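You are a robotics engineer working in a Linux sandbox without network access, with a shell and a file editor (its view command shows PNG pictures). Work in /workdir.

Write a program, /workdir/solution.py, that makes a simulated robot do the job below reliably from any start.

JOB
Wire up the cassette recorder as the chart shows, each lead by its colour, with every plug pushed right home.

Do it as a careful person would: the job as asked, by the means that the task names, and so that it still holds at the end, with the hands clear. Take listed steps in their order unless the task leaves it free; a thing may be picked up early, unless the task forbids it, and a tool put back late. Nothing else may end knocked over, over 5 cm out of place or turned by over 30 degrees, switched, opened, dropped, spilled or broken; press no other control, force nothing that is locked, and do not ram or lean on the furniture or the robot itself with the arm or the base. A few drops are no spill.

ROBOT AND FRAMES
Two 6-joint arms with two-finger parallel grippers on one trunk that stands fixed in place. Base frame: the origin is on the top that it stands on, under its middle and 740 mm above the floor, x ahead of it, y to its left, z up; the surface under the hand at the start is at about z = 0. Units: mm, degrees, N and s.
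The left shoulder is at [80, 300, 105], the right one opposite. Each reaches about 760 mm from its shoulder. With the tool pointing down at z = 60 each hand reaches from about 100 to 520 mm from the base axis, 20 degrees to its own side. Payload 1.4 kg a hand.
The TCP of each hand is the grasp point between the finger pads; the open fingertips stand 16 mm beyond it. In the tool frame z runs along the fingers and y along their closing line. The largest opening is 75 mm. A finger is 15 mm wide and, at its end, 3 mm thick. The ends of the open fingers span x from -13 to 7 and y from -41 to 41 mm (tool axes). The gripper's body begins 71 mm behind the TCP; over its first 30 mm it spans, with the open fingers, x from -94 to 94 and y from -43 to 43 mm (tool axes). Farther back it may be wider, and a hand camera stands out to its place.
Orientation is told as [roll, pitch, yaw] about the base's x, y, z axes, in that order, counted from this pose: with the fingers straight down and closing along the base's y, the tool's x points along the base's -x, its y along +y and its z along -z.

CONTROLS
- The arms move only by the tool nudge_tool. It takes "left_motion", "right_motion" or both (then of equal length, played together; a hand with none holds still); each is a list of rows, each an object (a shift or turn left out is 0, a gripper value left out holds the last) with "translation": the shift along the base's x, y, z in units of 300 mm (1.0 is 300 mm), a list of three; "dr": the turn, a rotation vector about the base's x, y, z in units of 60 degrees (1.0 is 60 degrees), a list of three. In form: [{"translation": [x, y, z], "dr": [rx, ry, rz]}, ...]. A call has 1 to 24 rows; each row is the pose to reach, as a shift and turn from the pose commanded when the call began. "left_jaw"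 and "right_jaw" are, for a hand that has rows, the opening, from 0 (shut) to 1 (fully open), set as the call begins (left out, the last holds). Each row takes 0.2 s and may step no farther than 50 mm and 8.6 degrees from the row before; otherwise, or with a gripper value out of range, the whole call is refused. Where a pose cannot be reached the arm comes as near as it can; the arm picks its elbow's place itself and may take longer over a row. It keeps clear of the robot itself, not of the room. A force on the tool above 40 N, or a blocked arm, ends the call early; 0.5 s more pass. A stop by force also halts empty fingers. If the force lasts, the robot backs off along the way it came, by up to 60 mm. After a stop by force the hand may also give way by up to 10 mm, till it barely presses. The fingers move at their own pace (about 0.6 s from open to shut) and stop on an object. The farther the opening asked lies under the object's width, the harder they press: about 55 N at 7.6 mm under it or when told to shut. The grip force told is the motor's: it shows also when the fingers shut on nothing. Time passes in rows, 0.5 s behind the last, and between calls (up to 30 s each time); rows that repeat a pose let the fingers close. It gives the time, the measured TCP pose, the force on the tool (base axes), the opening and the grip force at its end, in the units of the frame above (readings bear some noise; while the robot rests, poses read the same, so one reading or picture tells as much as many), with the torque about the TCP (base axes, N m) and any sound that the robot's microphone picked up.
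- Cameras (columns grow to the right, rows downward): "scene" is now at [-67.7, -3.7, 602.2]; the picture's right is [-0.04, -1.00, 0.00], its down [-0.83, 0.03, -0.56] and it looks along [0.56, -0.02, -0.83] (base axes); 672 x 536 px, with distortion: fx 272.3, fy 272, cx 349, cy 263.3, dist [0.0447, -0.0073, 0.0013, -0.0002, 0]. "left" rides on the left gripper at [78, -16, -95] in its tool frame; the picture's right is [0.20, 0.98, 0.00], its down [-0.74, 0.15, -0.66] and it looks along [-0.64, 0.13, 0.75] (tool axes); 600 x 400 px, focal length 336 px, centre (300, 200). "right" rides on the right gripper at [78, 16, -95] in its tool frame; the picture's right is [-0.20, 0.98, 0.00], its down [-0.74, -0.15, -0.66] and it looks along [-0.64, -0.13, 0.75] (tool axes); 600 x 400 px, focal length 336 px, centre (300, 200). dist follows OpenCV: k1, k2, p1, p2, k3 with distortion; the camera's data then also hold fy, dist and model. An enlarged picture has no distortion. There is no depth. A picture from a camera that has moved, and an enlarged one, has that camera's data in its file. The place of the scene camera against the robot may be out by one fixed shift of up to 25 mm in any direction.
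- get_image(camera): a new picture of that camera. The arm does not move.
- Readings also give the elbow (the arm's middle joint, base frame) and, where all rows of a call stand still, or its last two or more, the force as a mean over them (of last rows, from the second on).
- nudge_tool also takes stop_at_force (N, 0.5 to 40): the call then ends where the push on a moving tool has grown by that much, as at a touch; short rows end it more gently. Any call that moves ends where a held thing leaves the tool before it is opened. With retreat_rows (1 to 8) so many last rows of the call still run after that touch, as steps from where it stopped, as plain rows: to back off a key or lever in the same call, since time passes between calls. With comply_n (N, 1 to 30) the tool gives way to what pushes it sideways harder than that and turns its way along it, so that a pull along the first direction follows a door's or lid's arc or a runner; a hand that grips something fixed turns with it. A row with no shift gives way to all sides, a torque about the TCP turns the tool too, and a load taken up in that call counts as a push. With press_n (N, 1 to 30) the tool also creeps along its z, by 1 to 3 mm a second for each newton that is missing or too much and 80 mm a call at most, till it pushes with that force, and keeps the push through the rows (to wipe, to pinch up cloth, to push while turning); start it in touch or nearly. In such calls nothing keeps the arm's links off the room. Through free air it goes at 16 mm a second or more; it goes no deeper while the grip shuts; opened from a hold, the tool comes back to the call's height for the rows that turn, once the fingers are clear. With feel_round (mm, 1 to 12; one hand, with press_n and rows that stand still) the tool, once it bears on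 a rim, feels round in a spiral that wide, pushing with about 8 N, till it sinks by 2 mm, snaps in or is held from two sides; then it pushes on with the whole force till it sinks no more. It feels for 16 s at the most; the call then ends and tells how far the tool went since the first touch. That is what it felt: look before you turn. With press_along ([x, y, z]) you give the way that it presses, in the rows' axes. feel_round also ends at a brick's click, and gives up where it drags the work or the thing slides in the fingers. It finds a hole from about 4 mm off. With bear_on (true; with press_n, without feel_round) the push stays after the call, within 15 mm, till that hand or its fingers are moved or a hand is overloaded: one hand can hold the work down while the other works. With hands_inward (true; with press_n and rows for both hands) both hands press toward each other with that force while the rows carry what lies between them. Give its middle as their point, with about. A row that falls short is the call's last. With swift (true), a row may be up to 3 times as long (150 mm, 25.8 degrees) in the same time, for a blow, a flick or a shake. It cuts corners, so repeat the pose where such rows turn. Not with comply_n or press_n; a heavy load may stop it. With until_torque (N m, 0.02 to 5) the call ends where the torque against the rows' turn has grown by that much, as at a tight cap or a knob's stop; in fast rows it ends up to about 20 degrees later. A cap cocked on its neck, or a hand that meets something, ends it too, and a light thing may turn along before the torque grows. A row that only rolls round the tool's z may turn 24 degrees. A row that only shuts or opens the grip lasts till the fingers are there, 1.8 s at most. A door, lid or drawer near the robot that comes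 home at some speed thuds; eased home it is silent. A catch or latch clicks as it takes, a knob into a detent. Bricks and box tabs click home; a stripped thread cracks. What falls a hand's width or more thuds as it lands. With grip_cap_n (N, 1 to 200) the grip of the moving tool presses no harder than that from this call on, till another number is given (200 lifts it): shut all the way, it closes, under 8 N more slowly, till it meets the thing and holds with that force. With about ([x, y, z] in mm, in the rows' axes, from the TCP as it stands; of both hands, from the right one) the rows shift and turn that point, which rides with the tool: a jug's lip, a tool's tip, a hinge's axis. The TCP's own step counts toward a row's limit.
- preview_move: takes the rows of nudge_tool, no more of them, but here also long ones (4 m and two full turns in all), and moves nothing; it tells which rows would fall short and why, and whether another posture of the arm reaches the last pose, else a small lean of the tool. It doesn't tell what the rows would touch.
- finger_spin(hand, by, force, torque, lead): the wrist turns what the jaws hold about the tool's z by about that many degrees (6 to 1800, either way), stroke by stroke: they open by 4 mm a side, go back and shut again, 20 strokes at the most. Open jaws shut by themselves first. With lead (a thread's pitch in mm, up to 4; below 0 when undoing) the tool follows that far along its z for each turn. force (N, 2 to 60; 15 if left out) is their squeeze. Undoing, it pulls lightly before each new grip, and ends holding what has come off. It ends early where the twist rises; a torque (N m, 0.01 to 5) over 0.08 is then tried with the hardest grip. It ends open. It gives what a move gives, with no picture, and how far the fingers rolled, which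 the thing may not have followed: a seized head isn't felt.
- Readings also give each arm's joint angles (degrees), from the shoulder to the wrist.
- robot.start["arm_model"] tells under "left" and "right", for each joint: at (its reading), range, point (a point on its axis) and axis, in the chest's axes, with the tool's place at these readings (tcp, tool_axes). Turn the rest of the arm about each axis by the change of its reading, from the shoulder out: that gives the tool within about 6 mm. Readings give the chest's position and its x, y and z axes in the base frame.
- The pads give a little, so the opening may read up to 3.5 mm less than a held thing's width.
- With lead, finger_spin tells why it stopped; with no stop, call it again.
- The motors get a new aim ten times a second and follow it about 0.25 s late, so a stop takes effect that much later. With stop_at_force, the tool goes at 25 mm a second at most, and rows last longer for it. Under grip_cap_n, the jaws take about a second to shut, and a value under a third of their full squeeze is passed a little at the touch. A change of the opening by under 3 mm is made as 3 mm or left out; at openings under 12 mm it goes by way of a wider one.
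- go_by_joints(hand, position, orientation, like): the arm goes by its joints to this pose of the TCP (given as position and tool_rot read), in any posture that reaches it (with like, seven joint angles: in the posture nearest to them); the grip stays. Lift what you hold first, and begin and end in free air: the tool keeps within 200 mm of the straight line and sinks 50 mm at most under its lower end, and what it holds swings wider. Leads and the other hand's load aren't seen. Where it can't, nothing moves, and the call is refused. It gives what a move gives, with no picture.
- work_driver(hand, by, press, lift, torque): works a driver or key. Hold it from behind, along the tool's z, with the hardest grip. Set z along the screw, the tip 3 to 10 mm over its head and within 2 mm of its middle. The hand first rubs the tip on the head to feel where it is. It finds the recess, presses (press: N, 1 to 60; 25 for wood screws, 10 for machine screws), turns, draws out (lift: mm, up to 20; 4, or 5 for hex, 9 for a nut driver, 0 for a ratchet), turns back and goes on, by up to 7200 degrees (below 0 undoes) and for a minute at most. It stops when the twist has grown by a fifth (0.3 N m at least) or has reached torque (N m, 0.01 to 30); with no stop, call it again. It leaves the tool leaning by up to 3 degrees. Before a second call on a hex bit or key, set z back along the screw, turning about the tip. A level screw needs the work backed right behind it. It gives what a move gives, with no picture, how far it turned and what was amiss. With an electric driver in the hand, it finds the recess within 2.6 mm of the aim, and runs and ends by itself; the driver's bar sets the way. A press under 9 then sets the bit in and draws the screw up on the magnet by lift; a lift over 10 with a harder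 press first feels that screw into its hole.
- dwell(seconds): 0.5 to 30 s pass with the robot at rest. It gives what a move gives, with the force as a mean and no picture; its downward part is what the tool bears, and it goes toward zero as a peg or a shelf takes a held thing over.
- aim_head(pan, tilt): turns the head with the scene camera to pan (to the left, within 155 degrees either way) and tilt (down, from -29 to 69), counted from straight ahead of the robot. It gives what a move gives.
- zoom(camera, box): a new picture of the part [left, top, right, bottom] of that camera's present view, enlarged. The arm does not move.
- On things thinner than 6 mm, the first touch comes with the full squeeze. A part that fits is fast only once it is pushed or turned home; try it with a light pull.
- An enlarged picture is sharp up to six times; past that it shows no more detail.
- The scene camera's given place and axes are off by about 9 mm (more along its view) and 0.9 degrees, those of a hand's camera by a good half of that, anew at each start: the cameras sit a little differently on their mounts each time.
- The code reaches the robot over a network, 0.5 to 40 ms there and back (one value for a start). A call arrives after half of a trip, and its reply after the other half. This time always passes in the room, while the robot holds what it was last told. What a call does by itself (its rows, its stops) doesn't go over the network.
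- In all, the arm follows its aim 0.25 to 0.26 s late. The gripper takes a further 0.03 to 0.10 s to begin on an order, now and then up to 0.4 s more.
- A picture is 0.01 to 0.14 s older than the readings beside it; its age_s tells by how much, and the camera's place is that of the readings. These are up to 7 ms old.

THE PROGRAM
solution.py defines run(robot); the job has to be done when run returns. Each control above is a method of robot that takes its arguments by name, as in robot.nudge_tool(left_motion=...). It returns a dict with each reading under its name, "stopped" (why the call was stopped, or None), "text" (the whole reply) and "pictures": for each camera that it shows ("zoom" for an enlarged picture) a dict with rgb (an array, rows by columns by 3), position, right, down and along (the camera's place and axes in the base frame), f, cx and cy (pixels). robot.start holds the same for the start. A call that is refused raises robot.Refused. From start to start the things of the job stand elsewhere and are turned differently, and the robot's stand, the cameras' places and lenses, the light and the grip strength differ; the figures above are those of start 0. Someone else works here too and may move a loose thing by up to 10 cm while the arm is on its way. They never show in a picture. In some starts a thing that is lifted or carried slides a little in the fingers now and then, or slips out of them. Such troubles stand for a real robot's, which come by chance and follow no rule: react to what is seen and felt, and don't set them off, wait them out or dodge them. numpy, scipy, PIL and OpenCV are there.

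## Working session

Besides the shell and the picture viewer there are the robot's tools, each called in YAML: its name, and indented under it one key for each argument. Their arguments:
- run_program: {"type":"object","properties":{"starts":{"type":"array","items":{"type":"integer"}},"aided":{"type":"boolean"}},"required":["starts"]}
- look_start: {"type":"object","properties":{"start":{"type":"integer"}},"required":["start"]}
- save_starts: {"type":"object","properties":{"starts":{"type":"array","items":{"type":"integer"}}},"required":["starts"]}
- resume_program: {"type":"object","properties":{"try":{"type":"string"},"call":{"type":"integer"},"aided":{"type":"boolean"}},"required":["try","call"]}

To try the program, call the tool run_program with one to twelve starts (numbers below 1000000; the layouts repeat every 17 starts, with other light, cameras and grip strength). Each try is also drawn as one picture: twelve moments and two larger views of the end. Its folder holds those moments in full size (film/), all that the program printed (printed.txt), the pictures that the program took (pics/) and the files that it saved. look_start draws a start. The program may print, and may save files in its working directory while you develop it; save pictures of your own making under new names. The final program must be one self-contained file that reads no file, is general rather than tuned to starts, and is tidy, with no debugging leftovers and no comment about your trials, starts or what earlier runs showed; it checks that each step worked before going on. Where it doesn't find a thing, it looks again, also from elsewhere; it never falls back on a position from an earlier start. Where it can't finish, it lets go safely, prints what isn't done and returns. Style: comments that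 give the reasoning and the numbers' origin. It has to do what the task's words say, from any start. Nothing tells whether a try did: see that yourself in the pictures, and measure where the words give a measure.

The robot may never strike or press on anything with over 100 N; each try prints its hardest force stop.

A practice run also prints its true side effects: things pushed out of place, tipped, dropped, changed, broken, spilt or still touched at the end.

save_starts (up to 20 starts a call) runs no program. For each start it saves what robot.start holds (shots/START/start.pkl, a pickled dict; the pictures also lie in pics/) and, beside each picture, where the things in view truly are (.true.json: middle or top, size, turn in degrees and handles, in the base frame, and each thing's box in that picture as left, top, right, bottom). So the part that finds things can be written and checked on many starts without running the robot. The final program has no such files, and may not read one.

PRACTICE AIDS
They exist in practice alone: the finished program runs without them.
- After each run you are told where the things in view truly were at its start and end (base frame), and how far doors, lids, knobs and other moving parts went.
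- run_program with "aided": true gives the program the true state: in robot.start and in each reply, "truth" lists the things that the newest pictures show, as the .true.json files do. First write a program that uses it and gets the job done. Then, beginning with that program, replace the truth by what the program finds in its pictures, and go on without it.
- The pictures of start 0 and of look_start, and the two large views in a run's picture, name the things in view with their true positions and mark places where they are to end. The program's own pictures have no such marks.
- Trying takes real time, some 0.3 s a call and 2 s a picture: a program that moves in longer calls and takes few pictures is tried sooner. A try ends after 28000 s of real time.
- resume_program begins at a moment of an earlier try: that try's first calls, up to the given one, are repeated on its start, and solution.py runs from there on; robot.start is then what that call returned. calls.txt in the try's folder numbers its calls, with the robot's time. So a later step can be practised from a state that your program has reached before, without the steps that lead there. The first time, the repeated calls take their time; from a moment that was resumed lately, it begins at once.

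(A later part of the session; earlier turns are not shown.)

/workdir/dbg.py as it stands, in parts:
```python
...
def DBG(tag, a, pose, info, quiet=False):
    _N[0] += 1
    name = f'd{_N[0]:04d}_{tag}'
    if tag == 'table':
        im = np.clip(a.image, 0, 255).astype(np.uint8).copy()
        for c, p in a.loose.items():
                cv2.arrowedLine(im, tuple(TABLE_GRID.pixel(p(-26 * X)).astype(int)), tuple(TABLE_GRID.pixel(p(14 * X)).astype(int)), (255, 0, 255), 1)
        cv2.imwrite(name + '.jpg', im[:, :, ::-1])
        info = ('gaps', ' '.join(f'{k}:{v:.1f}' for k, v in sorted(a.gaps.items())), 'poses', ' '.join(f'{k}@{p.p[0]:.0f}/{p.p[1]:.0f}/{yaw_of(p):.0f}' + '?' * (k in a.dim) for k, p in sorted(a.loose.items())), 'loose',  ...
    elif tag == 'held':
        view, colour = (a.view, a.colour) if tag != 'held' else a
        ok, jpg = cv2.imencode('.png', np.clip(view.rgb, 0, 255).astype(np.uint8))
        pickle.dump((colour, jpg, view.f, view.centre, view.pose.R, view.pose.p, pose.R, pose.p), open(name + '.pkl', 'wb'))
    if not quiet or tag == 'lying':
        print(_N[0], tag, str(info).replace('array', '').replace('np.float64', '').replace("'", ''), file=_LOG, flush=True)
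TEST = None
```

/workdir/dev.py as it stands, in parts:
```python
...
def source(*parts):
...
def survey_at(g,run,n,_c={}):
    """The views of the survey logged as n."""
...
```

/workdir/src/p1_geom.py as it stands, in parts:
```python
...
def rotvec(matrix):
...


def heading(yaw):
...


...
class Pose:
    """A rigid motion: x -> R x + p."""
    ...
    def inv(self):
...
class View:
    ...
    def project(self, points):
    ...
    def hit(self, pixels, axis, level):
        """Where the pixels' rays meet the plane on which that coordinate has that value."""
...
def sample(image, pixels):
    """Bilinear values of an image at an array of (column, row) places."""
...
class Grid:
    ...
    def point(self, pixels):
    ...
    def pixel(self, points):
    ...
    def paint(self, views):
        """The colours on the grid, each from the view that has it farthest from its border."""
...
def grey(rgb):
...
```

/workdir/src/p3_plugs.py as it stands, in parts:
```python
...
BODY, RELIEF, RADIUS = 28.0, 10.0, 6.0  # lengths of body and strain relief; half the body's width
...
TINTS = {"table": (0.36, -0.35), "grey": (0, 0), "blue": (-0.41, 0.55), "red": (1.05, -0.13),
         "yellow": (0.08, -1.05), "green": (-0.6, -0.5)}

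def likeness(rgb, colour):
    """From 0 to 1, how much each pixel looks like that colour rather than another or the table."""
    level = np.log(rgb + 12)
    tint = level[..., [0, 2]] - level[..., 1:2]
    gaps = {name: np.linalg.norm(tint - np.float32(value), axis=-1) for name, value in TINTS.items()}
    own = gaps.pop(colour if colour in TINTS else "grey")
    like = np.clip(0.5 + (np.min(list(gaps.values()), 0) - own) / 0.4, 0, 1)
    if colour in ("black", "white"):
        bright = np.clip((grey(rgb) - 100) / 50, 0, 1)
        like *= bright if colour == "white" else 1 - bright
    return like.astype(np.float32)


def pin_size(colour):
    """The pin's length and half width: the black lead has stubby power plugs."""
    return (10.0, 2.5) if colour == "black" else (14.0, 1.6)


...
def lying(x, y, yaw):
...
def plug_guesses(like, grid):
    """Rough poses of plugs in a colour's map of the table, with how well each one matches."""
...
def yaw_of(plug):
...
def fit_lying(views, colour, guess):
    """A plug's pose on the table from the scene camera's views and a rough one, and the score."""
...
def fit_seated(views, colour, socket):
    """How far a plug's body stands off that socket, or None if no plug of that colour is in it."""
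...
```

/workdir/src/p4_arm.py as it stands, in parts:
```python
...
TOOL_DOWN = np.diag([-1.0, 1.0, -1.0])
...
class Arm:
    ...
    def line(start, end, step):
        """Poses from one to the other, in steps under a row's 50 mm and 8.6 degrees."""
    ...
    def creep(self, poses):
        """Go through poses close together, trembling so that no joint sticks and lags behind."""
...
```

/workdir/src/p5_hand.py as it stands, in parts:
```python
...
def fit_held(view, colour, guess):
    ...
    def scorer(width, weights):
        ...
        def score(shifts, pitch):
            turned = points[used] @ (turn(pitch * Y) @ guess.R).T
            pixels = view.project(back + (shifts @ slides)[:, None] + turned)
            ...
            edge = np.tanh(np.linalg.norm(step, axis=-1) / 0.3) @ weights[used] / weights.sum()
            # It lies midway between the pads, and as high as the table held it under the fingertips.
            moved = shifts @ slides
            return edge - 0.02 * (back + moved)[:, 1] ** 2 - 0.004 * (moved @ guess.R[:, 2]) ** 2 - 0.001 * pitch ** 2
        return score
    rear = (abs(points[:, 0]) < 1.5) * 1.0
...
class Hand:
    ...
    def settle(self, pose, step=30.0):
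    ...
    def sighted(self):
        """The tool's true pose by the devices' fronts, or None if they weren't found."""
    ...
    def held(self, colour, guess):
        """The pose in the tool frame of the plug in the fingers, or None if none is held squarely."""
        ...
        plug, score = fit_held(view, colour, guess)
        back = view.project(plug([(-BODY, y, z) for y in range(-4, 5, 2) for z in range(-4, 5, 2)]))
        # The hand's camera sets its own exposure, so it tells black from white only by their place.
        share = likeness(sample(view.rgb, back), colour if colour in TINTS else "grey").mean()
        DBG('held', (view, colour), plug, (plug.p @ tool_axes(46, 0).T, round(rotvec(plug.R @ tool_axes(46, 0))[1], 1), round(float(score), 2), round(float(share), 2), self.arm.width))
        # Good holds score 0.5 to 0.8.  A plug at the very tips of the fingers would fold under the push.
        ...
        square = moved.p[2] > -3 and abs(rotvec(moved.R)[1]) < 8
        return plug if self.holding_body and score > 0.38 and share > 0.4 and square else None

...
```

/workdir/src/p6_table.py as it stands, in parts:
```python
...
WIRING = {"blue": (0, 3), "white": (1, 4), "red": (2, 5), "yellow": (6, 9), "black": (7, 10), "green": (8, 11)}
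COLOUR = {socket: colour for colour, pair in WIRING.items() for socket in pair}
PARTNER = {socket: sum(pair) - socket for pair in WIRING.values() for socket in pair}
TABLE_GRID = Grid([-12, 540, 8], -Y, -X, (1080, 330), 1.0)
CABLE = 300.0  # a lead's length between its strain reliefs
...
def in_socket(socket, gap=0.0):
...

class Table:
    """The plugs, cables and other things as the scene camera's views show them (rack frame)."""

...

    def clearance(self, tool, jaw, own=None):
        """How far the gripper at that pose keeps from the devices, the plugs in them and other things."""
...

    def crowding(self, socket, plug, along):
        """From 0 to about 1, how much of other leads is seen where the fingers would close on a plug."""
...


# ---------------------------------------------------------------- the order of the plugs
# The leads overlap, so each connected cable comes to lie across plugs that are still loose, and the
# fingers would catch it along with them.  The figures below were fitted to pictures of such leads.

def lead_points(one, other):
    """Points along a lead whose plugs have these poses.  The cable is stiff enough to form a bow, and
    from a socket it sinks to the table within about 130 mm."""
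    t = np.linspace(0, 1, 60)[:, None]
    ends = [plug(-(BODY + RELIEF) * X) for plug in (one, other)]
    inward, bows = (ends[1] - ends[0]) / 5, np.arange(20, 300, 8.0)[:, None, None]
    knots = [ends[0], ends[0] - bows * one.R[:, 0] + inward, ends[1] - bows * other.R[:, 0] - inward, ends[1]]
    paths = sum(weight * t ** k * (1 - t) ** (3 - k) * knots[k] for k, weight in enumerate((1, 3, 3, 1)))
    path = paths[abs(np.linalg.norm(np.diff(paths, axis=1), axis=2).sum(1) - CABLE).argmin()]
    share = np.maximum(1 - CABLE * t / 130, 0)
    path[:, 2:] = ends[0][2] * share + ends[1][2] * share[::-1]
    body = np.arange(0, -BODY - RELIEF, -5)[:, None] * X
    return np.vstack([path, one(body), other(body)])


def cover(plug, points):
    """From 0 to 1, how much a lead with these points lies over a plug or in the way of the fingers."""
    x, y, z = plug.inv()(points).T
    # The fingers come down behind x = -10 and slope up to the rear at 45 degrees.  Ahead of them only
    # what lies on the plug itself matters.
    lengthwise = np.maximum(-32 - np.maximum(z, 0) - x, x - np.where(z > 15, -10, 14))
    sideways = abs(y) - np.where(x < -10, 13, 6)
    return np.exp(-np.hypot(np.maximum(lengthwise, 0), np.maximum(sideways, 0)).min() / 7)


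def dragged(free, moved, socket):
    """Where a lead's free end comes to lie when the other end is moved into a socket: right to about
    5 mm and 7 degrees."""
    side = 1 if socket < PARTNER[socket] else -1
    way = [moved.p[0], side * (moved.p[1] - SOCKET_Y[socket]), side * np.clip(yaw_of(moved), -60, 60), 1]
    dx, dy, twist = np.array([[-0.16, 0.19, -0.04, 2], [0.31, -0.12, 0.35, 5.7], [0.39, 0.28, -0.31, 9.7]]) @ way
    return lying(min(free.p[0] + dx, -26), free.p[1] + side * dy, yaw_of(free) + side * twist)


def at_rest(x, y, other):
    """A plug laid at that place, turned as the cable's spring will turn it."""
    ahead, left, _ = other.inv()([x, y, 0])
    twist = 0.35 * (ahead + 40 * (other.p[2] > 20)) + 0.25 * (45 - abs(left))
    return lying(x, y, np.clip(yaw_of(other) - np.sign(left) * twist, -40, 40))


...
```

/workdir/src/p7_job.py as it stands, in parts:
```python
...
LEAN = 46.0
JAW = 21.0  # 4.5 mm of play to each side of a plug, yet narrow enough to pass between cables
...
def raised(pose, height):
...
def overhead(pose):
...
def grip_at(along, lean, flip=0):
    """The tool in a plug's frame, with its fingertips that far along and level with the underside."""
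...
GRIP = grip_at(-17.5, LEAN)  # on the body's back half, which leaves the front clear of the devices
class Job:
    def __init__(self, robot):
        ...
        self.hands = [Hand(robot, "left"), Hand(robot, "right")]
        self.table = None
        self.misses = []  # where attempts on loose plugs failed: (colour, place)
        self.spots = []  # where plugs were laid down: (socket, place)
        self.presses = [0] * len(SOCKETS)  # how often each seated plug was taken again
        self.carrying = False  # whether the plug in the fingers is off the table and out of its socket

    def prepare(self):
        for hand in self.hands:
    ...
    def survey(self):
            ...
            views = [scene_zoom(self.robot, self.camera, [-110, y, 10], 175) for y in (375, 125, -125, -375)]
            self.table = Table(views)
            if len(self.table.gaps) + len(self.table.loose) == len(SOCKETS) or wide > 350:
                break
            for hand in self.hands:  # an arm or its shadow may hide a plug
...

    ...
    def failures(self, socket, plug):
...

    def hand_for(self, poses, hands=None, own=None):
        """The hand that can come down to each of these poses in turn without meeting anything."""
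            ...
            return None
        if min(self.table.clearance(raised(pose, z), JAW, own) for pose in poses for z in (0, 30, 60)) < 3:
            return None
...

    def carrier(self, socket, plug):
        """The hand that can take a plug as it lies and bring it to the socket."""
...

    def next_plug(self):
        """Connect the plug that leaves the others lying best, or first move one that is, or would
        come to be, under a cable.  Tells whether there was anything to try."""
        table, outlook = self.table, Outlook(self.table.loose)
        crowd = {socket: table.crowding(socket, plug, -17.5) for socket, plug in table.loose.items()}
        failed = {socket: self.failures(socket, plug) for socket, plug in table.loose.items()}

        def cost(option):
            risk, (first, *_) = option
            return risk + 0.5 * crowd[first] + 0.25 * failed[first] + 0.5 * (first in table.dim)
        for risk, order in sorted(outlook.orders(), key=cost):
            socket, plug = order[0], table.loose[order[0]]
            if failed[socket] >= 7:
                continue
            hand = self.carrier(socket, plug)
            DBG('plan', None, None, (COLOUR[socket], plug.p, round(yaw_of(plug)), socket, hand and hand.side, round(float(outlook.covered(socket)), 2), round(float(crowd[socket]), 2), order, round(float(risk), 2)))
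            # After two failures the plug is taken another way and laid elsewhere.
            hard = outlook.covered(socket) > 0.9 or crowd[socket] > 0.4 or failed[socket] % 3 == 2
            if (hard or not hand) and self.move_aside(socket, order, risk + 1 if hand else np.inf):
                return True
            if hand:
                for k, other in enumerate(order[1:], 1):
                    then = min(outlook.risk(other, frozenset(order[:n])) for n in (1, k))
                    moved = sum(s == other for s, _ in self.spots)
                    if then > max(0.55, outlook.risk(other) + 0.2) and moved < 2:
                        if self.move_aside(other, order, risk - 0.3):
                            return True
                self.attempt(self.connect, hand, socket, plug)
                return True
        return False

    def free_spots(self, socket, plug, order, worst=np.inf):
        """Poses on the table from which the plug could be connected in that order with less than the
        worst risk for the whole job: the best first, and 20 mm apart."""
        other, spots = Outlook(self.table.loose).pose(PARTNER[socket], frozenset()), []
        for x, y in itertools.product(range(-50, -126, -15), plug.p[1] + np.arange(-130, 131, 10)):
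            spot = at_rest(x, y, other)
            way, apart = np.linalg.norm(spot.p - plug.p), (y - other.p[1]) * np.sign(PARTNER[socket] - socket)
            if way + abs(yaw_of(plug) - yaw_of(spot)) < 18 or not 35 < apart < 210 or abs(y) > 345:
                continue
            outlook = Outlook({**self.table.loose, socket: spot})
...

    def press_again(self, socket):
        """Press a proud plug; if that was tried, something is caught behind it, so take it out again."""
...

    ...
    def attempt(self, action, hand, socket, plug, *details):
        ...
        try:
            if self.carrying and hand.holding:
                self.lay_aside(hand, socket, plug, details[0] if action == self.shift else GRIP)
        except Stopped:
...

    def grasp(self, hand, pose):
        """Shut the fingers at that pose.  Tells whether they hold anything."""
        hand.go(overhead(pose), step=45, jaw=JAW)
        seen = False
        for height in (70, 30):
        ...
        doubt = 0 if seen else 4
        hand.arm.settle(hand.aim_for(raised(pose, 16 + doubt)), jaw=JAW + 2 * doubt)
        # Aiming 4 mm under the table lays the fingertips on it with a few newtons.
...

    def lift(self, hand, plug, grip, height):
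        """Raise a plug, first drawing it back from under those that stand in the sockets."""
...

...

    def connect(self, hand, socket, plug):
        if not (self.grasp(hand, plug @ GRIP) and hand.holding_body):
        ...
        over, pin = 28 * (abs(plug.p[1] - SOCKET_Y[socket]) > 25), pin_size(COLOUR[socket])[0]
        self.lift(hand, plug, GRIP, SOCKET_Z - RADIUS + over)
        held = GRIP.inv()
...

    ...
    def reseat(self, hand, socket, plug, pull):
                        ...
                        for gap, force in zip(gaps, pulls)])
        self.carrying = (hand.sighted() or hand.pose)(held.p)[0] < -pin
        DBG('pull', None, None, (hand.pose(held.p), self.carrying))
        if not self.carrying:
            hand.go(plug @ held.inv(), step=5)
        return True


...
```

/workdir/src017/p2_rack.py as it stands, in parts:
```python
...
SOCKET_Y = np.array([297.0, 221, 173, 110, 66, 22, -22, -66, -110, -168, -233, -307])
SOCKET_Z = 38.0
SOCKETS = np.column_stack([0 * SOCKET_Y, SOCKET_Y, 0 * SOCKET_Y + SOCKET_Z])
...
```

View /workdir/v/a.png

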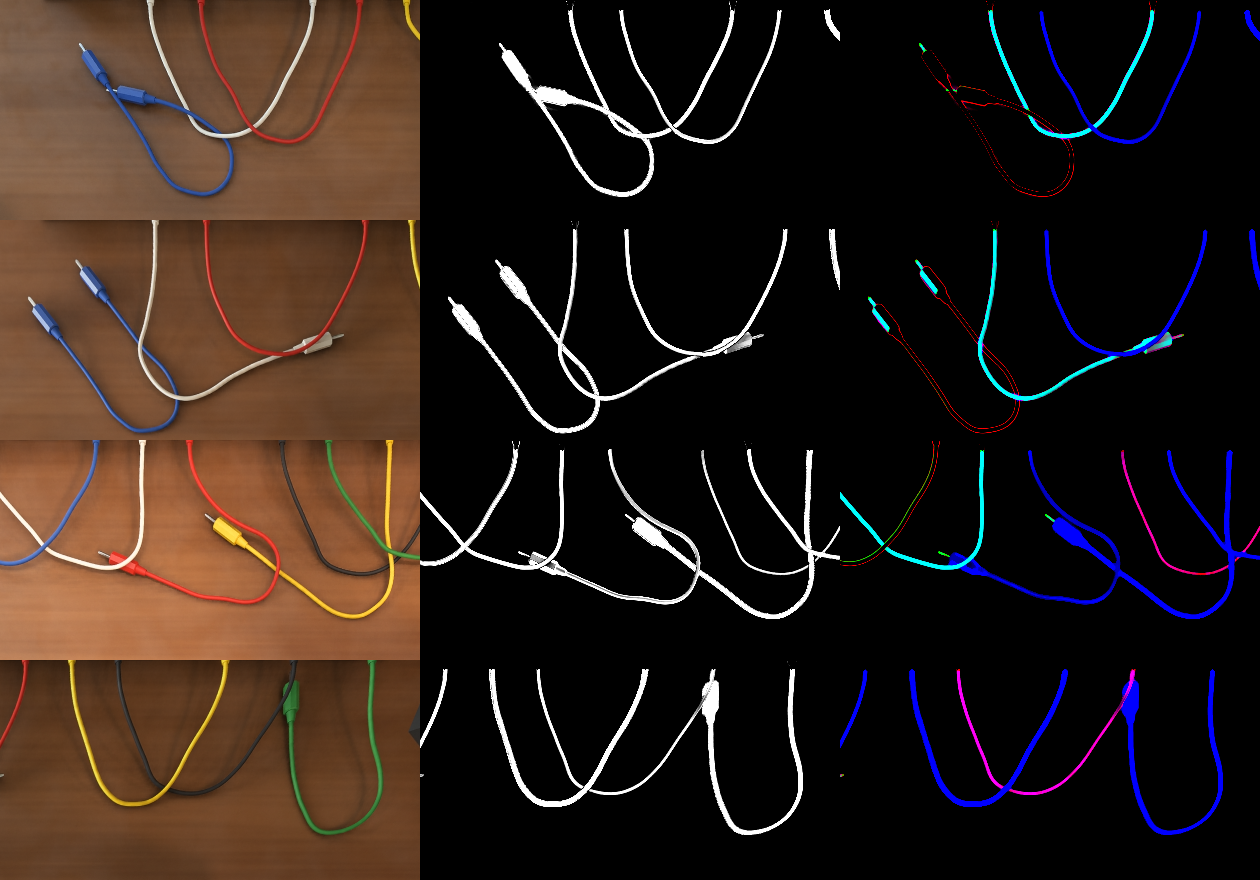

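```bash
cd /workdir; python3 - <<'E'
p='src/p6_table.py'; s=open(p).read()
head=s[:s.index('class Table:')]
clear=s[s.index('    def clearance('):s.index('    def crowding(')]
open(p,'w').write(head+'''def lead_points(one, other):
    """Points along a lead whose plugs have these poses, from one's front to the other's.  The cable is
    stiff enough to form a bow, and from a socket it sinks to the table within about 130 mm."""
    t = np.linspace(0, 1, 60)[:, None]
    ends = [plug(-(BODY + RELIEF) * X) for plug in (one, other)]
    inward, bows = (ends[1] - ends[0]) / 5, np.arange(20, 300, 8.0)[:, None, None]
    knots = [ends[0], ends[0] - bows * one.R[:, 0] + inward, ends[1] - bows * other.R[:, 0] - inward, ends[1]]
    paths = sum(weight * t ** k * (1 - t) ** (3 - k) * knots[k] for k, weight in enumerate((1, 3, 3, 1)))
    path = paths[abs(np.linalg.norm(np.diff(paths, axis=1), axis=2).sum(1) - CABLE).argmin()]
    share = np.maximum(1 - CABLE * t / 130, 0)
    path[:, 2:] = ends[0][2] * share + ends[1][2] * share[::-1]
    body = np.arange(0, -BODY - RELIEF, -5)[:, None] * X
    return np.vstack([one(body), path, other(body[::-1])])


class Table:
    """The plugs, cables and other things as the scene camera's views show them (rack frame)."""

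    def __init__(self, views):
        self.camera = views[0]
        image, seen = TABLE_GRID.paint(views)
        seen[0] = False  # beyond the grid's first row lies the devices' board
        # Glare and shade turn patches of the table grey, but unlike a lead they have no sharp contrast.
        around = cv2.medianBlur(np.clip(image, 0, 255).astype(np.uint8), 41)
        contrast = np.linalg.norm(np.log((image + 12) / (around + 12.0)), axis=-1)
        # What is much wider than a plug is something else: a box, a book or one of the arms.
        other = ((likeness(image, "table") < 0.5) & seen).astype(np.uint8)
        bulk = cv2.morphologyEx(other, cv2.MORPH_OPEN, np.ones((25, 25), np.uint8))
        self.bulk = cv2.dilate(bulk, np.ones((15, 15), np.uint8))
        weight = np.clip((contrast - 0.3) / 0.25, 0, 1).astype(np.float32) * (seen & (self.bulk == 0))
        self.likes = {colour: likeness(image, colour) * weight for colour in WIRING}
        self.gaps = {}  # for each socket with its plug in it, how far that stands off
        self.loose = {}  # for the other sockets, where their plugs lie
        for socket, colour in COLOUR.items():
            gap = fit_seated(views, colour, socket)
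            if gap is not None:
                self.gaps[socket] = gap
                # Seen from above, the seated plug lies over the table too.
                ends = self.flattened(in_socket(socket, gap)([0 * X, -(BODY + RELIEF) * X]))
                cv2.line(self.likes[colour], *TABLE_GRID.pixel(ends).astype(int).tolist(), 0, 14)
        # These maps lack the thin fringes in which one colour mixes with the table's into another.
        self.solid = {colour: cv2.medianBlur(like, 5) for colour, like in self.likes.items()}
        for colour, pair in WIRING.items():
            self.find_loose(views, colour, [socket for socket in pair if socket not in self.gaps])
        self.leads = {pair: self.trace(colour, pair) for colour, pair in WIRING.items()}
        self.image = image  #DBG

    def flattened(self, points):
        return self.camera.hit(self.camera.project(points), 2, TABLE_GRID.origin[2])

    def find_loose(self, views, colour, sockets):
        if not sockets:
            return
        # Where another cable crosses a plug, the plug is taken to go on underneath.
        like, others = self.likes[colour], np.max([self.solid[c] for c in WIRING if c != colour], 0)
        like = np.maximum(like, cv2.dilate(like, np.ones((5, 5), np.uint8)) * others)
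        fits = []
        for rough, guess in plug_guesses(like, TABLE_GRID)[:5]:
            pose, fine = fit_lying(views, colour, guess)
            fits.append((rough + 2 * fine, pose))
        fits.sort(key=lambda fit: -fit[0])
        DBG('lying', None, None, (colour, len(sockets), [round(float(f[0]), 2) for f in fits]), quiet=True)
        # Plugs score from 1.4 to 2.6, even under a cable; the bends of a cable mostly stay under 1.
        plugs = [pose for score, pose in fits if score > 1.0][:len(sockets)]
        if len(plugs) == 1:
            sockets = sorted(sockets, key=lambda socket: abs(SOCKET_Y[socket] - plugs[0].p[1]))
        # The left plug takes the left socket, so that the lead isn't twisted.
        self.loose.update(zip(sockets, sorted(plugs, key=lambda plug: -plug(-BODY * X)[1])))

    def trace(self, colour, pair):
        """Points on a lead as it is seen, each at the height that its bow should have there."""
        bow = lead_points(*(self.loose.get(socket, in_socket(socket)) for socket in pair))
        points = TABLE_GRID.point(2 * np.argwhere(self.solid[colour][::2, ::2] > 0.5)[:, ::-1])
        for socket, plug in self.loose.items():
            if socket not in pair:  # other plugs' pins and highlights look white
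                x, y, _ = plug.inv()(points).T
                points = points[(abs(x + 10) > 28) | (abs(y) > 7.5)]
        gaps = np.linalg.norm(points[:, None] - self.flattened(bow), axis=2)
        near = gaps.min(1) < 70
        points = self.camera.hit(self.camera.project(points[near]), 2, bow[gaps[near].argmin(1), 2:])
        return np.vstack([points, bow[:10], bow[-10:]])

'''+clear.rstrip()+'''


# ---------------------------------------------------------------- the order of the plugs
# The leads overlap, so each connected cable comes to lie across plugs that are still loose, and the
# fingers would catch it along with them.  The factors below were fitted to pictures of such leads.

def cover(plug, points, slope=1.0):
    """From 0 to 1, how much a lead with these points lies over a plug or in the way of the fingers."""
    x, y, z = plug.inv()(points).T
    # The fingers come down behind x = -10 and slope up to the rear at 45 degrees.  Ahead of them only
    # what lies on the plug itself matters.
    lengthwise = np.maximum(-31 - slope * np.maximum(z, 0) - x, x - np.where(z > 15, -10, 12))
    sideways = abs(y) - np.where(x < -10, 12, 5)
    return np.exp(-np.hypot(np.maximum(lengthwise, 0), np.maximum(sideways, 0)).min() / 7)


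def tethered(socket, x, y):
    """A plug at that place as the cable's spring turns it when the other end is in its socket."""
    side = np.sign(socket - PARTNER[socket])
    apart = side * (SOCKET_Y[PARTNER[socket]] - y)
    return lying(x, y, side * (45 + 0.727 * x - 0.415 * apart - 0.0025 * x * apart))


def dragged(socket, plug):
    """Where a plug comes to lie when the other end is put into its socket, to about 7 mm."""
    side, (x, y, _) = np.sign(socket - PARTNER[socket]), plug.p
    apart = side * (SOCKET_Y[PARTNER[socket]] - y)
    ahead, closer = 22.7 - 0.1 * x - 0.3 * min(apart, 100), 0.2 * x + 0.07 * apart - 3
    return tethered(socket, min(x + ahead, -26), y + side * closer)


def relaid(loose, socket, x, y):
    """The loose plugs after one of them has been laid at that place."""
    other = PARTNER[socket]
    if other not in loose or socket not in loose:
        return {**loose, socket: tethered(socket, x, y)}
    # Both ends swing round as one goes ahead, and they splay as they are drawn apart.
    dx, dy, _ = [x, y, 0] - loose[socket].p
    swing = 0.37 * dx * np.sign(socket - other)
    return {**loose, socket: lying(x, y, yaw_of(loose[socket]) + swing + 0.24 * dy),
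            other: lying(*loose[other].p[:2], yaw_of(loose[other]) + swing - 0.24 * dy)}


class Outlook:
    """Foresees how hard each loose plug is to take once certain sockets (done) have been served."""

    def __init__(self, loose, leads):
        self.loose, self.leads = loose, leads
        self.pose, self.bow, self.cover = map(functools.cache, (self.pose, self.bow, self.cover))

    def pose(self, socket, done):
        if socket in done or socket not in self.loose:
            return in_socket(socket)
        return dragged(socket, self.loose[socket]) if done else self.loose[socket]

    def bow(self, pair, done):
        return lead_points(*(self.pose(socket, done) for socket in pair))

    def in_the_way(self, socket, pair, done=frozenset()):
        """The points of a lead that may hinder this plug.  Of its own lead, those of the far end."""
        if socket in pair:
            return self.bow(pair, done)[::1 if socket == pair[0] else -1][32:]
        return self.bow(pair, done) if done or pair not in self.leads else self.leads[pair]

    def around(self, socket):
        return np.vstack([self.in_the_way(socket, pair) for pair in WIRING.values()])

    def cover(self, socket, done, pair, pair_done):
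        return cover(self.pose(socket, done), self.in_the_way(socket, pair, pair_done))

    def covered(self, socket, done=frozenset()):
        own = done & {PARTNER[socket]}
        return sum(self.cover(socket, own, pair, done & set(pair)) for pair in WIRING.values())

    def risk(self, socket, done=frozenset()):
        """A plug that lies across, up against the board or at the arms' near limit may need moving too."""
        plug = self.pose(socket, done & {PARTNER[socket]})
        across = np.interp(abs(yaw_of(plug)), [35, 80], [0, 0.6])
        placed = np.interp(plug.p[0], [-130, -95, -40, -25], [0.2, 0, 0, 0.3])
        return min(self.covered(socket, done), 1.3) + across + placed

    def total(self, order):
        return sum(self.risk(socket, frozenset(order[:k])) for k, socket in enumerate(order))

    def orders(self):
        """For each plug that might go first, the least risk of the whole job and the order with it."""
        def starting_with(socket, done):
            risk, order = best(done | {socket})
            return risk + self.risk(socket, done), (socket,) + order

        @functools.cache
        def best(done):
            return min((starting_with(socket, done) for socket in self.loose if socket not in done), default=(0, ()))
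        return [starting_with(socket, frozenset()) for socket in self.loose]


''')

p='src/p3_plugs.py'; s=open(p).read()
old=s[s.index('def likeness('):s.index('def pin_size')]
s=s.replace(old,'''def tint_gaps(rgb):
    """How far each pixel's tint lies from each of the known ones."""
    level = np.log(rgb + 12)
    tint = level[..., [0, 2]] - level[..., 1:2]
    return {name: np.linalg.norm(tint - np.float32(value), axis=-1) for name, value in TINTS.items()}


def likeness(rgb, colour):
    """From 0 to 1, how much each pixel looks like that colour rather than another or the table."""
    gaps = tint_gaps(rgb)
    own = gaps.pop(colour if colour in TINTS else "grey")
    like = np.clip(0.5 + (np.min(list(gaps.values()), 0) - own) / 0.4, 0, 1)
    if colour not in TINTS:
        bright = np.clip((grey(rgb) - 100) / 50, 0, 1)
        like *= bright if colour == "white" else 1 - bright
    return like.astype(np.float32)


''')
open(p,'w').write(s)

p='src/p5_hand.py'; s=open(p).read()
old=s[s.index("        # The hand's camera sets its own exposure"):s.index("        DBG('held'")]
s=s.replace(old,'''        # The hand's camera sets its own exposure, so it doesn't tell black from white.
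        gaps = tint_gaps(sample(view.rgb, back))
        own = gaps[colour if colour in TINTS else "grey"]
        share = np.mean(own <= np.min([gap for name, gap in gaps.items() if name != "table"], 0))
''')
s=s.replace("score > 0.38 and share > 0.4","score > 0.41 and share > 0.4")
s=s.replace('''            # It lies midway between the pads, and as high as the table held it under the fingertips.
            moved = shifts @ slides
            return edge - 0.02 * (back + moved)[:, 1] ** 2 - 0.004 * (moved @ guess.R[:, 2]) ** 2 - 0.001 * pitch ** 2
''','''            # It lies midway between the pads, and about as the table held it under the fingertips, but
            # its cable may have raised its back.
            moved = shifts @ slides
            unlikely = 0.003 * (moved @ guess.R[:, 2]) ** 2 + (0.001 if pitch < 0 else 0.0004) * pitch ** 2
            return edge - 0.02 * (back + moved)[:, 1] ** 2 - unlikely
''')
open(p,'w').write(s)

p='src/p7_job.py'; s=open(p).read()
def sub(a,b,new):
    global s
    i=s.index(a); j=s.index(b,i); s=s[:i]+new+s[j:]
s=s.replace('''        self.carrying = False  # whether the plug in the fingers is off the table and out of its socket
''','''        self.moves = [0] * len(SOCKETS)  # how often each plug was moved aside since it was last tried
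        self.carried = None  # the grip on a plug that is off the table and out of its socket
''')
s=s.replace("def hand_for(self, poses, hands=None, own=None):","def hand_for(self, poses, hands=None, own=None, jaw=JAW):").replace("self.table.clearance(raised(pose, z), JAW, own)","self.table.clearance(raised(pose, z), jaw, own)")
sub('    def next_plug(self):','    def press_again(','''    def next_plug(self):
        """Connect the plug that leaves the others lying best, or first move one that is, or would
        come to be, under a cable.  Tells whether there was anything to try."""
        outlook = self.outlook
        failed = {socket: self.failures(socket, plug) for socket, plug in outlook.loose.items()}
        for risk, order in sorted(outlook.orders(), key=lambda option: option[0] + 0.25 * failed[option[1][0]]):
            socket, plug = order[0], outlook.loose[order[0]]
            if failed[socket] >= 8:
                continue
            hand = self.carrier(socket, plug)
            DBG('plan', None, None, (COLOUR[socket], plug.p, round(yaw_of(plug)), socket, hand and hand.side, round(float(outlook.covered(socket)), 2), failed[socket], order, round(float(risk), 2)))
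            # After two failures, too, the plug is taken another way and laid elsewhere.
            hard = outlook.covered(socket) > 0.9 and self.moves[socket] < 2 or failed[socket] % 3 == 2
            if (hard or not hand) and self.move_aside(socket, order, risk + 0.5 if hand else np.inf):
                return True
            if hand:
                for k, other in enumerate(order[1:], 1):
                    then = min(outlook.risk(other, frozenset(order[:n])) for n in (1, k))
                    if then > max(0.6, outlook.risk(other) + 0.2) and not self.moves[other]:
                        if self.move_aside(other, order, risk - 0.3):
                            return True
                self.moves[socket] = 0
                self.attempt(self.connect, hand, socket, plug)
                return True
        return False

    def free_spots(self, socket, plug, order, worst=np.inf, least_way=0):
        """Poses on the table from which the plug could be connected in that order with less than the
        worst risk for the whole job: the best first, and 20 mm apart."""
        other, spots = self.outlook.pose(PARTNER[socket], frozenset()), []
        leads = {pair: points for pair, points in self.table.leads.items() if socket not in pair}
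        for x, apart in itertools.product(range(-50, -126, -15), range(40, 201, 10)):
            y = other.p[1] + apart * np.sign(PARTNER[socket] - socket)
            way = np.linalg.norm(plug.p[:2] - [x, y])
            if way < least_way or abs(y) > 345:
                continue
            outlook = Outlook(relaid(self.table.loose, socket, x, y), leads)
            spot = outlook.loose[socket]
            # Its cable comes to lie over the others; over one that hangs close behind, it tips the plug.
            risk = outlook.total(order) + cover(spot, outlook.around(socket), slope=3) / 2
            tried = sum(s == socket and np.linalg.norm(place - spot.p) < 20 for s, place in self.spots)
            if risk < worst:
                spots.append((risk + way / 300 + 0.2 * (tried + self.failures(socket, spot)), spot))
        kept = []
        for _, spot in sorted(spots, key=lambda pair: pair[0]):
            if all(np.linalg.norm(spot.p - better.p) > 20 for better in kept):
                kept.append(spot)
                if self.carrier(socket, spot):
                    yield spot

    def other_grips(self, socket, plug):
        """Ways to take a plug only to move it: a hand, the plug as the fingers will turn it, the grip
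        and the opening.  The fingers may stand steeper, and close wherever the other leads leave room,
        down to the strain relief.  Closing 35 degrees askew, they turn the plug square to themselves."""
        around = self.outlook.around(socket)[:, :2]

        def hindered(along):
            return np.exp(-np.linalg.norm(around - plug(along * X)[:2], axis=1).min() / 15) + abs(along + 15) / 100
        places = np.roll(sorted((-15, -6, -23, -33), key=hindered), -(self.failures(socket, plug) // 3))
        for along, skew in itertools.product(places, (0, -35 * np.sign(yaw_of(plug)))):
            yaw, jaw = yaw_of(plug) + skew, JAW + 10 * bool(skew)
            taken = lying(*(plug(along * X) - along * heading(yaw))[:2], yaw)
            for lean, flip, hand in itertools.product((25, LEAN, 0, -25), (0, 180), self.hands):
                grip = grip_at(along, lean, flip)
                if self.hand_for([taken @ grip], [hand], jaw=jaw):
                    yield hand, taken, grip, jaw

    def move_aside(self, socket, order, worst):
        """Lay a plug in a better place, if there is one."""
        plug = self.table.loose[socket]
        spots = list(itertools.islice(self.free_spots(socket, plug, order, worst, least_way=18), 4))
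        for hand, taken, grip, jaw in itertools.islice(self.other_grips(socket, plug), 6 if spots else 0):
            # Where the wrist can't turn the plug all the way, it turns it by half.
            for spot, share in itertools.product(spots, (0, 0.5)):
                goal = lying(*spot.p[:2], yaw_of(spot) + share * (yaw_of(taken) - yaw_of(spot)))
                if self.hand_for([taken @ grip, goal @ grip], [hand]):
                    DBG('shift', None, None, (socket, hand.side, plug.p[:2], round(yaw_of(plug)), goal.p[:2], round(yaw_of(goal)), round(grip(16 * Z)[0]), rotvec(grip.R @ TOOL_DOWN)[1:].round(), jaw))
                    self.moves[socket] += 1
                    self.attempt(self.shift, hand, socket, plug, taken, grip, jaw, goal)
                    return True
        return False

''')
s=s.replace('''            self.table = Table(views)
''','''            self.table = Table(views)
            self.outlook = Outlook(self.table.loose, self.table.leads)
''').replace("        self.table = None\n","        self.table = self.outlook = None\n")
s=s.replace('''        self.carrying = False
        try:
            done''','''        self.carried = None
        try:
            done''')
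s=s.replace('''            if self.carrying and hand.holding:
                self.lay_aside(hand, socket, plug, details[0] if action == self.shift else GRIP)''','''            if self.carried and hand.holding:
                self.lay_aside(hand, socket, plug)''')
s=s.replace("def grasp(self, hand, pose):","def grasp(self, hand, pose, jaw=JAW):").replace("hand.go(overhead(pose), step=45, jaw=JAW)\n        seen","hand.go(overhead(pose), step=45, jaw=jaw)\n        seen").replace("jaw=JAW + 2 * doubt)","jaw=jaw + 2 * doubt)")
sub('    def lift(self','    def connect(','''    def lift(self, hand, socket, plug, grip, height):
        """Raise a plug, but first slide it out from under any cable or plug that it would hook."""
        self.carried, around = grip, self.outlook.around(socket)

        def hooking(slide):
            x, y, _ = (plug.inv()(around) - slide).T
            gap = np.hypot(np.maximum(abs(x + 10) - 24, 0), y).min()  # from its axis, pin to relief
            return np.exp(-max(gap - 6, 0) / 6) + abs(slide[0]) / 150 + abs(slide[1]) / 80
        slides = np.array(list(itertools.product(range(-40, 31, 10), range(-30, 31, 10), [0])))
        for slide in sorted(slides, key=hooking)[:25]:
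            pose = Pose(plug.R, plug(slide)) @ grip
            path = [hand.aim_for(raised(pose, z)) for z in (0, height)]
            if plug(slide)[0] < -44 and self.table.clearance(pose, JAW) > 3 and hand.arm.reaches(path):
                break
        else:
            pose = plug @ grip
        DBG('slide', None, None, slide, quiet=not slide.any())
        hand.go(raised(pose, 4), step=8)
        hand.go(raised(pose, height), step=12)

    def put_down(self, hand, socket, spot):
        pose = spot @ self.carried
        self.spots.append((socket, spot.p))
        hand.go(Pose(pose.R, [*pose.p[:2], hand.pose.p[2]]), step=20)
        hand.settle(raised(pose, 16), step=10)
        hand.arm.creep([hand.aim_for(raised(pose, z)) for z in np.linspace(14, -1, 8)])
        self.carried = None

    def lay_aside(self, hand, socket, plug):
        """Lay a plug that could not be connected on a free spot, to be taken afresh."""
        tool = hand.pose
        hand.go(Pose(tool.R, [min(tool.p[0], -65), *tool.p[1:]]), step=10)
        hand.go(Pose(tool.R, [*hand.pose.p[:2], 70]), step=15)
        spots = self.free_spots(socket, plug, [socket])
        spots = (spot for spot in spots if self.hand_for([spot @ self.carried], [hand]))
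        spot = next(spots, lying(-75, tool.p[1], 0))
        DBG('aside', None, None, (socket, spot.p[:2], round(yaw_of(spot))))
        self.put_down(hand, socket, spot)

    def shift(self, hand, socket, plug, taken, grip, jaw, spot):
        # Wider than the plug's corners, the fingers have pinched a cable along with it.
        if not self.grasp(hand, taken @ grip, jaw) or hand.arm.width > 13.5 + jaw - JAW:
            return False
        self.lift(hand, socket, taken, grip, 40)
        self.put_down(hand, socket, spot)
        return True

''')
s=s.replace("self.lift(hand, plug, GRIP, SOCKET_Z","self.lift(hand, socket, plug, GRIP, SOCKET_Z").replace('''                self.carrying = False
                self.push_home''','''                self.carried = None
                self.push_home''')
s=s.replace('''        self.carrying = (hand.sighted() or hand.pose)(held.p)[0] < -pin
        DBG('pull', None, None, (hand.pose(held.p), self.carrying))
        if not self.carrying:
            hand.go(plug @ held.inv(), step=5)
''','''        if (hand.sighted() or hand.pose)(held.p)[0] < -pin:
            self.carried = GRIP
        else:
            hand.go(plug @ held.inv(), step=5)
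        DBG('pull', None, None, (hand.pose(held.p), bool(self.carried)))
''')
assert 'carrying' not in s
open(p,'w').write(s)
p='dbg.py'; s=open(p).read()
s=s.replace(" + '?' * (k in a.dim)","")
s=s.replace("        cv2.imwrite(name","""        for P in a.leads.values():
            for q in TABLE_GRID.pixel(P[P[:, 2] > 12][::3]).astype(int): cv2.circle(im, tuple(q.tolist()), 0, (0, 255, 255))
        cv2.imwrite(name""")
open(p,'w').write(s)
E
./mk.sh; cat > t2.py <<'E'
# offline rehearsal of the planner on real surveys
from dev import *
import time,sys
g=source()
def dbg(tag,a,b,info,**k):
    if tag in('plan','shift'): print('   ',tag,str(info).replace('array','').replace('np.float64',''))
g['DBG']=dbg
class Arm: 
    def reaches(s,poses): return all(p.p[0]>-150 for p in poses if p.p[2]<100)
class H:
    side='left'; arm=Arm(); base=g['Pose'](np.eye(3),np.zeros(3)); pose=g['Pose'](np.eye(3),[0,0,0])
    def aim_for(s,p): return p
    def go(s,p,step): s.last=getattr(s,'last',[])+[p.p]
for a in sys.argv[1:]:
    r,n=a.split(':'); t0=time.time()
    J=g['Job'].__new__(g['Job']); J.hands=[H(),H()]; J.misses=[];J.spots=[];J.presses=[0]*12; J.moves=[0]*12
    J.table=T=g['Table'](survey_at(g,r,int(n))); J.outlook=g['Outlook'](T.loose,T.leads); t1=time.time()
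    print(a,{k:round(float(J.outlook.covered(k)),2) for k in T.loose})
    def attempt(action,hand,socket,plug,*d):
        J.lift(hand,socket,plug,g['GRIP'],30); print('    slide',plug.inv()(hand.last[0])[:2].round()-g['GRIP'].p[:2].round(),'aside',[(p.p[:2].round(),round(g['yaw_of'](p))) for p in list(J.free_spots(socket,plug,[socket]))[:2]])
    J.attempt=attempt; J.next_plug(); print('    times',round(t1-t0,1),round(time.time()-t1,1))
E
python3 t2.py 018_start17:477 018_start17:506 018_start20:449 018_start8:471 018_start24:466 018_start24:369 018_start24:579 018_start13:21 018_start14:564 2>&1 | sed 's/array//g'
```

```text
018_start17:477 {3: 0.18}
    plan ('blue', ([-98.86, 208.8 ,   6.  ]), -44, 3, 'left', 0.18, 0, (3,), 0.32)
    slide [-40.   0.] aside [(([-95., 227.]), -36), (([-65., 237.]), -17)]
    times 1.4 0.1
018_start17:506 {3: 2.0}
    plan ('blue', ([-44.61, 108.92,   6.  ]), -59, 3, 'left', 2.0, 0, (3,), 1.62)
    shift (3, 'left', ([-44.61, 108.92]), -59, ([-80., 197.]), -35, -32, ([-46.,   0.]), 21.0)
    slide [0. 0.] aside [(([-80., 197.]), -35), (([-65., 177.]), -33)]
    times 0.5 0.2
018_start20:449 {3: 0.22}
    plan ('blue', ([-88.79, 210.81,   6.  ]), -38, 3, 'left', 0.22, 0, (3,), 0.25)
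    slide [-40.  -0.] aside [(([-95., 227.]), -36), (([-65., 237.]), -17)]
    times 1.3 0.1
018_start8:471 {8: 0.66}
    plan ('green', ([ -46.42, -101.21,    6.  ]), 88, 8, None, 0.66, 0, (8,), 1.26)
    shift (8, 'left', ([ -46.42, -101.21]), 88, ([ -95., -237.]), 36, -14, ([-46.,   0.]), 31.0)
    slide [-10.  20.] aside [(([ -95., -237.]), 36), (([ -65., -247.]), 17)]
    times 1.3 0.3
018_start24:466 {3: 0.65, 4: 1.0}
    plan ('white', ([-129.33,   49.98,    6.  ]), -73, 4, 'left', 1.0, 0, (4, 3), 2.57)
    shift (4, 'left', ([-129.33,   49.98]), -73, ([-80.,  71.]), -45, -22, ([-25.,   0.]), 21.0)
    slide [ 10. -10.] aside [(([-50.,  71.]), -35), (([-80.,  71.]), -45)]
    times 1.3 0.3
018_start24:369 {0: 0.0, 3: 0.02, 4: 1.0}
    plan ('white', ([-129.37,   49.99,    6.  ]), -73, 4, 'left', 1.0, 0, (4, 3, 0), 2.18)
    shift (4, 'left', ([-129.37,   49.99]), -73, ([-80.,  71.]), -45, -22, ([-25.,   0.]), 21.0)
    slide [ 10. -10.] aside [(([-50.,  71.]), -35), (([-80.,  71.]), -45)]
    times 0.7 0.3
018_start24:579 {4: 1.0}
    plan ('white', ([-128.76,   50.16,    6.  ]), -73, 4, 'left', 1.0, 0, (4,), 1.7)
    shift (4, 'left', ([-128.76,   50.16]), -73, ([-65.,  71.]), -40, -22, ([-25.,   0.]), 21.0)
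    slide [ 10. -10.] aside [(([-65.,  71.]), -40), (([-50.,  51.]), -41)]
    times 0.5 0.2
018_start13:21 {0: 0.25, 3: 0.09, 1: 0.0, 4: 0.01, 2: 0.02, 5: 0.0, 6: 0.02, 9: 0.04, 7: 0.02, 10: 0.0, 8: 0.01, 11: 0.0}
    plan ('red', ([-37.72,  32.11,   6.  ]), 7, 5, 'left', 0.0, 0, (5, 4, 2, 3, 1, 0, 9, 7, 6, 10, 8, 11), 3.68)
    slide [-10.   0.] aside [(([-50.,  32.]), 2), (([-65.,  52.]), 2)]
    times 1.9 0.4
018_start14:564 {0: 0.07, 3: 1.43}
    plan ('blue', ([-64.83, 294.33,   6.  ]), 33, 0, 'left', 0.07, 0, (0, 3), 0.12)
    slide [10.  0.] aside [(([-50., 302.]), 30), (([-50., 332.]), 37)]
    times 1.3 0.0
```

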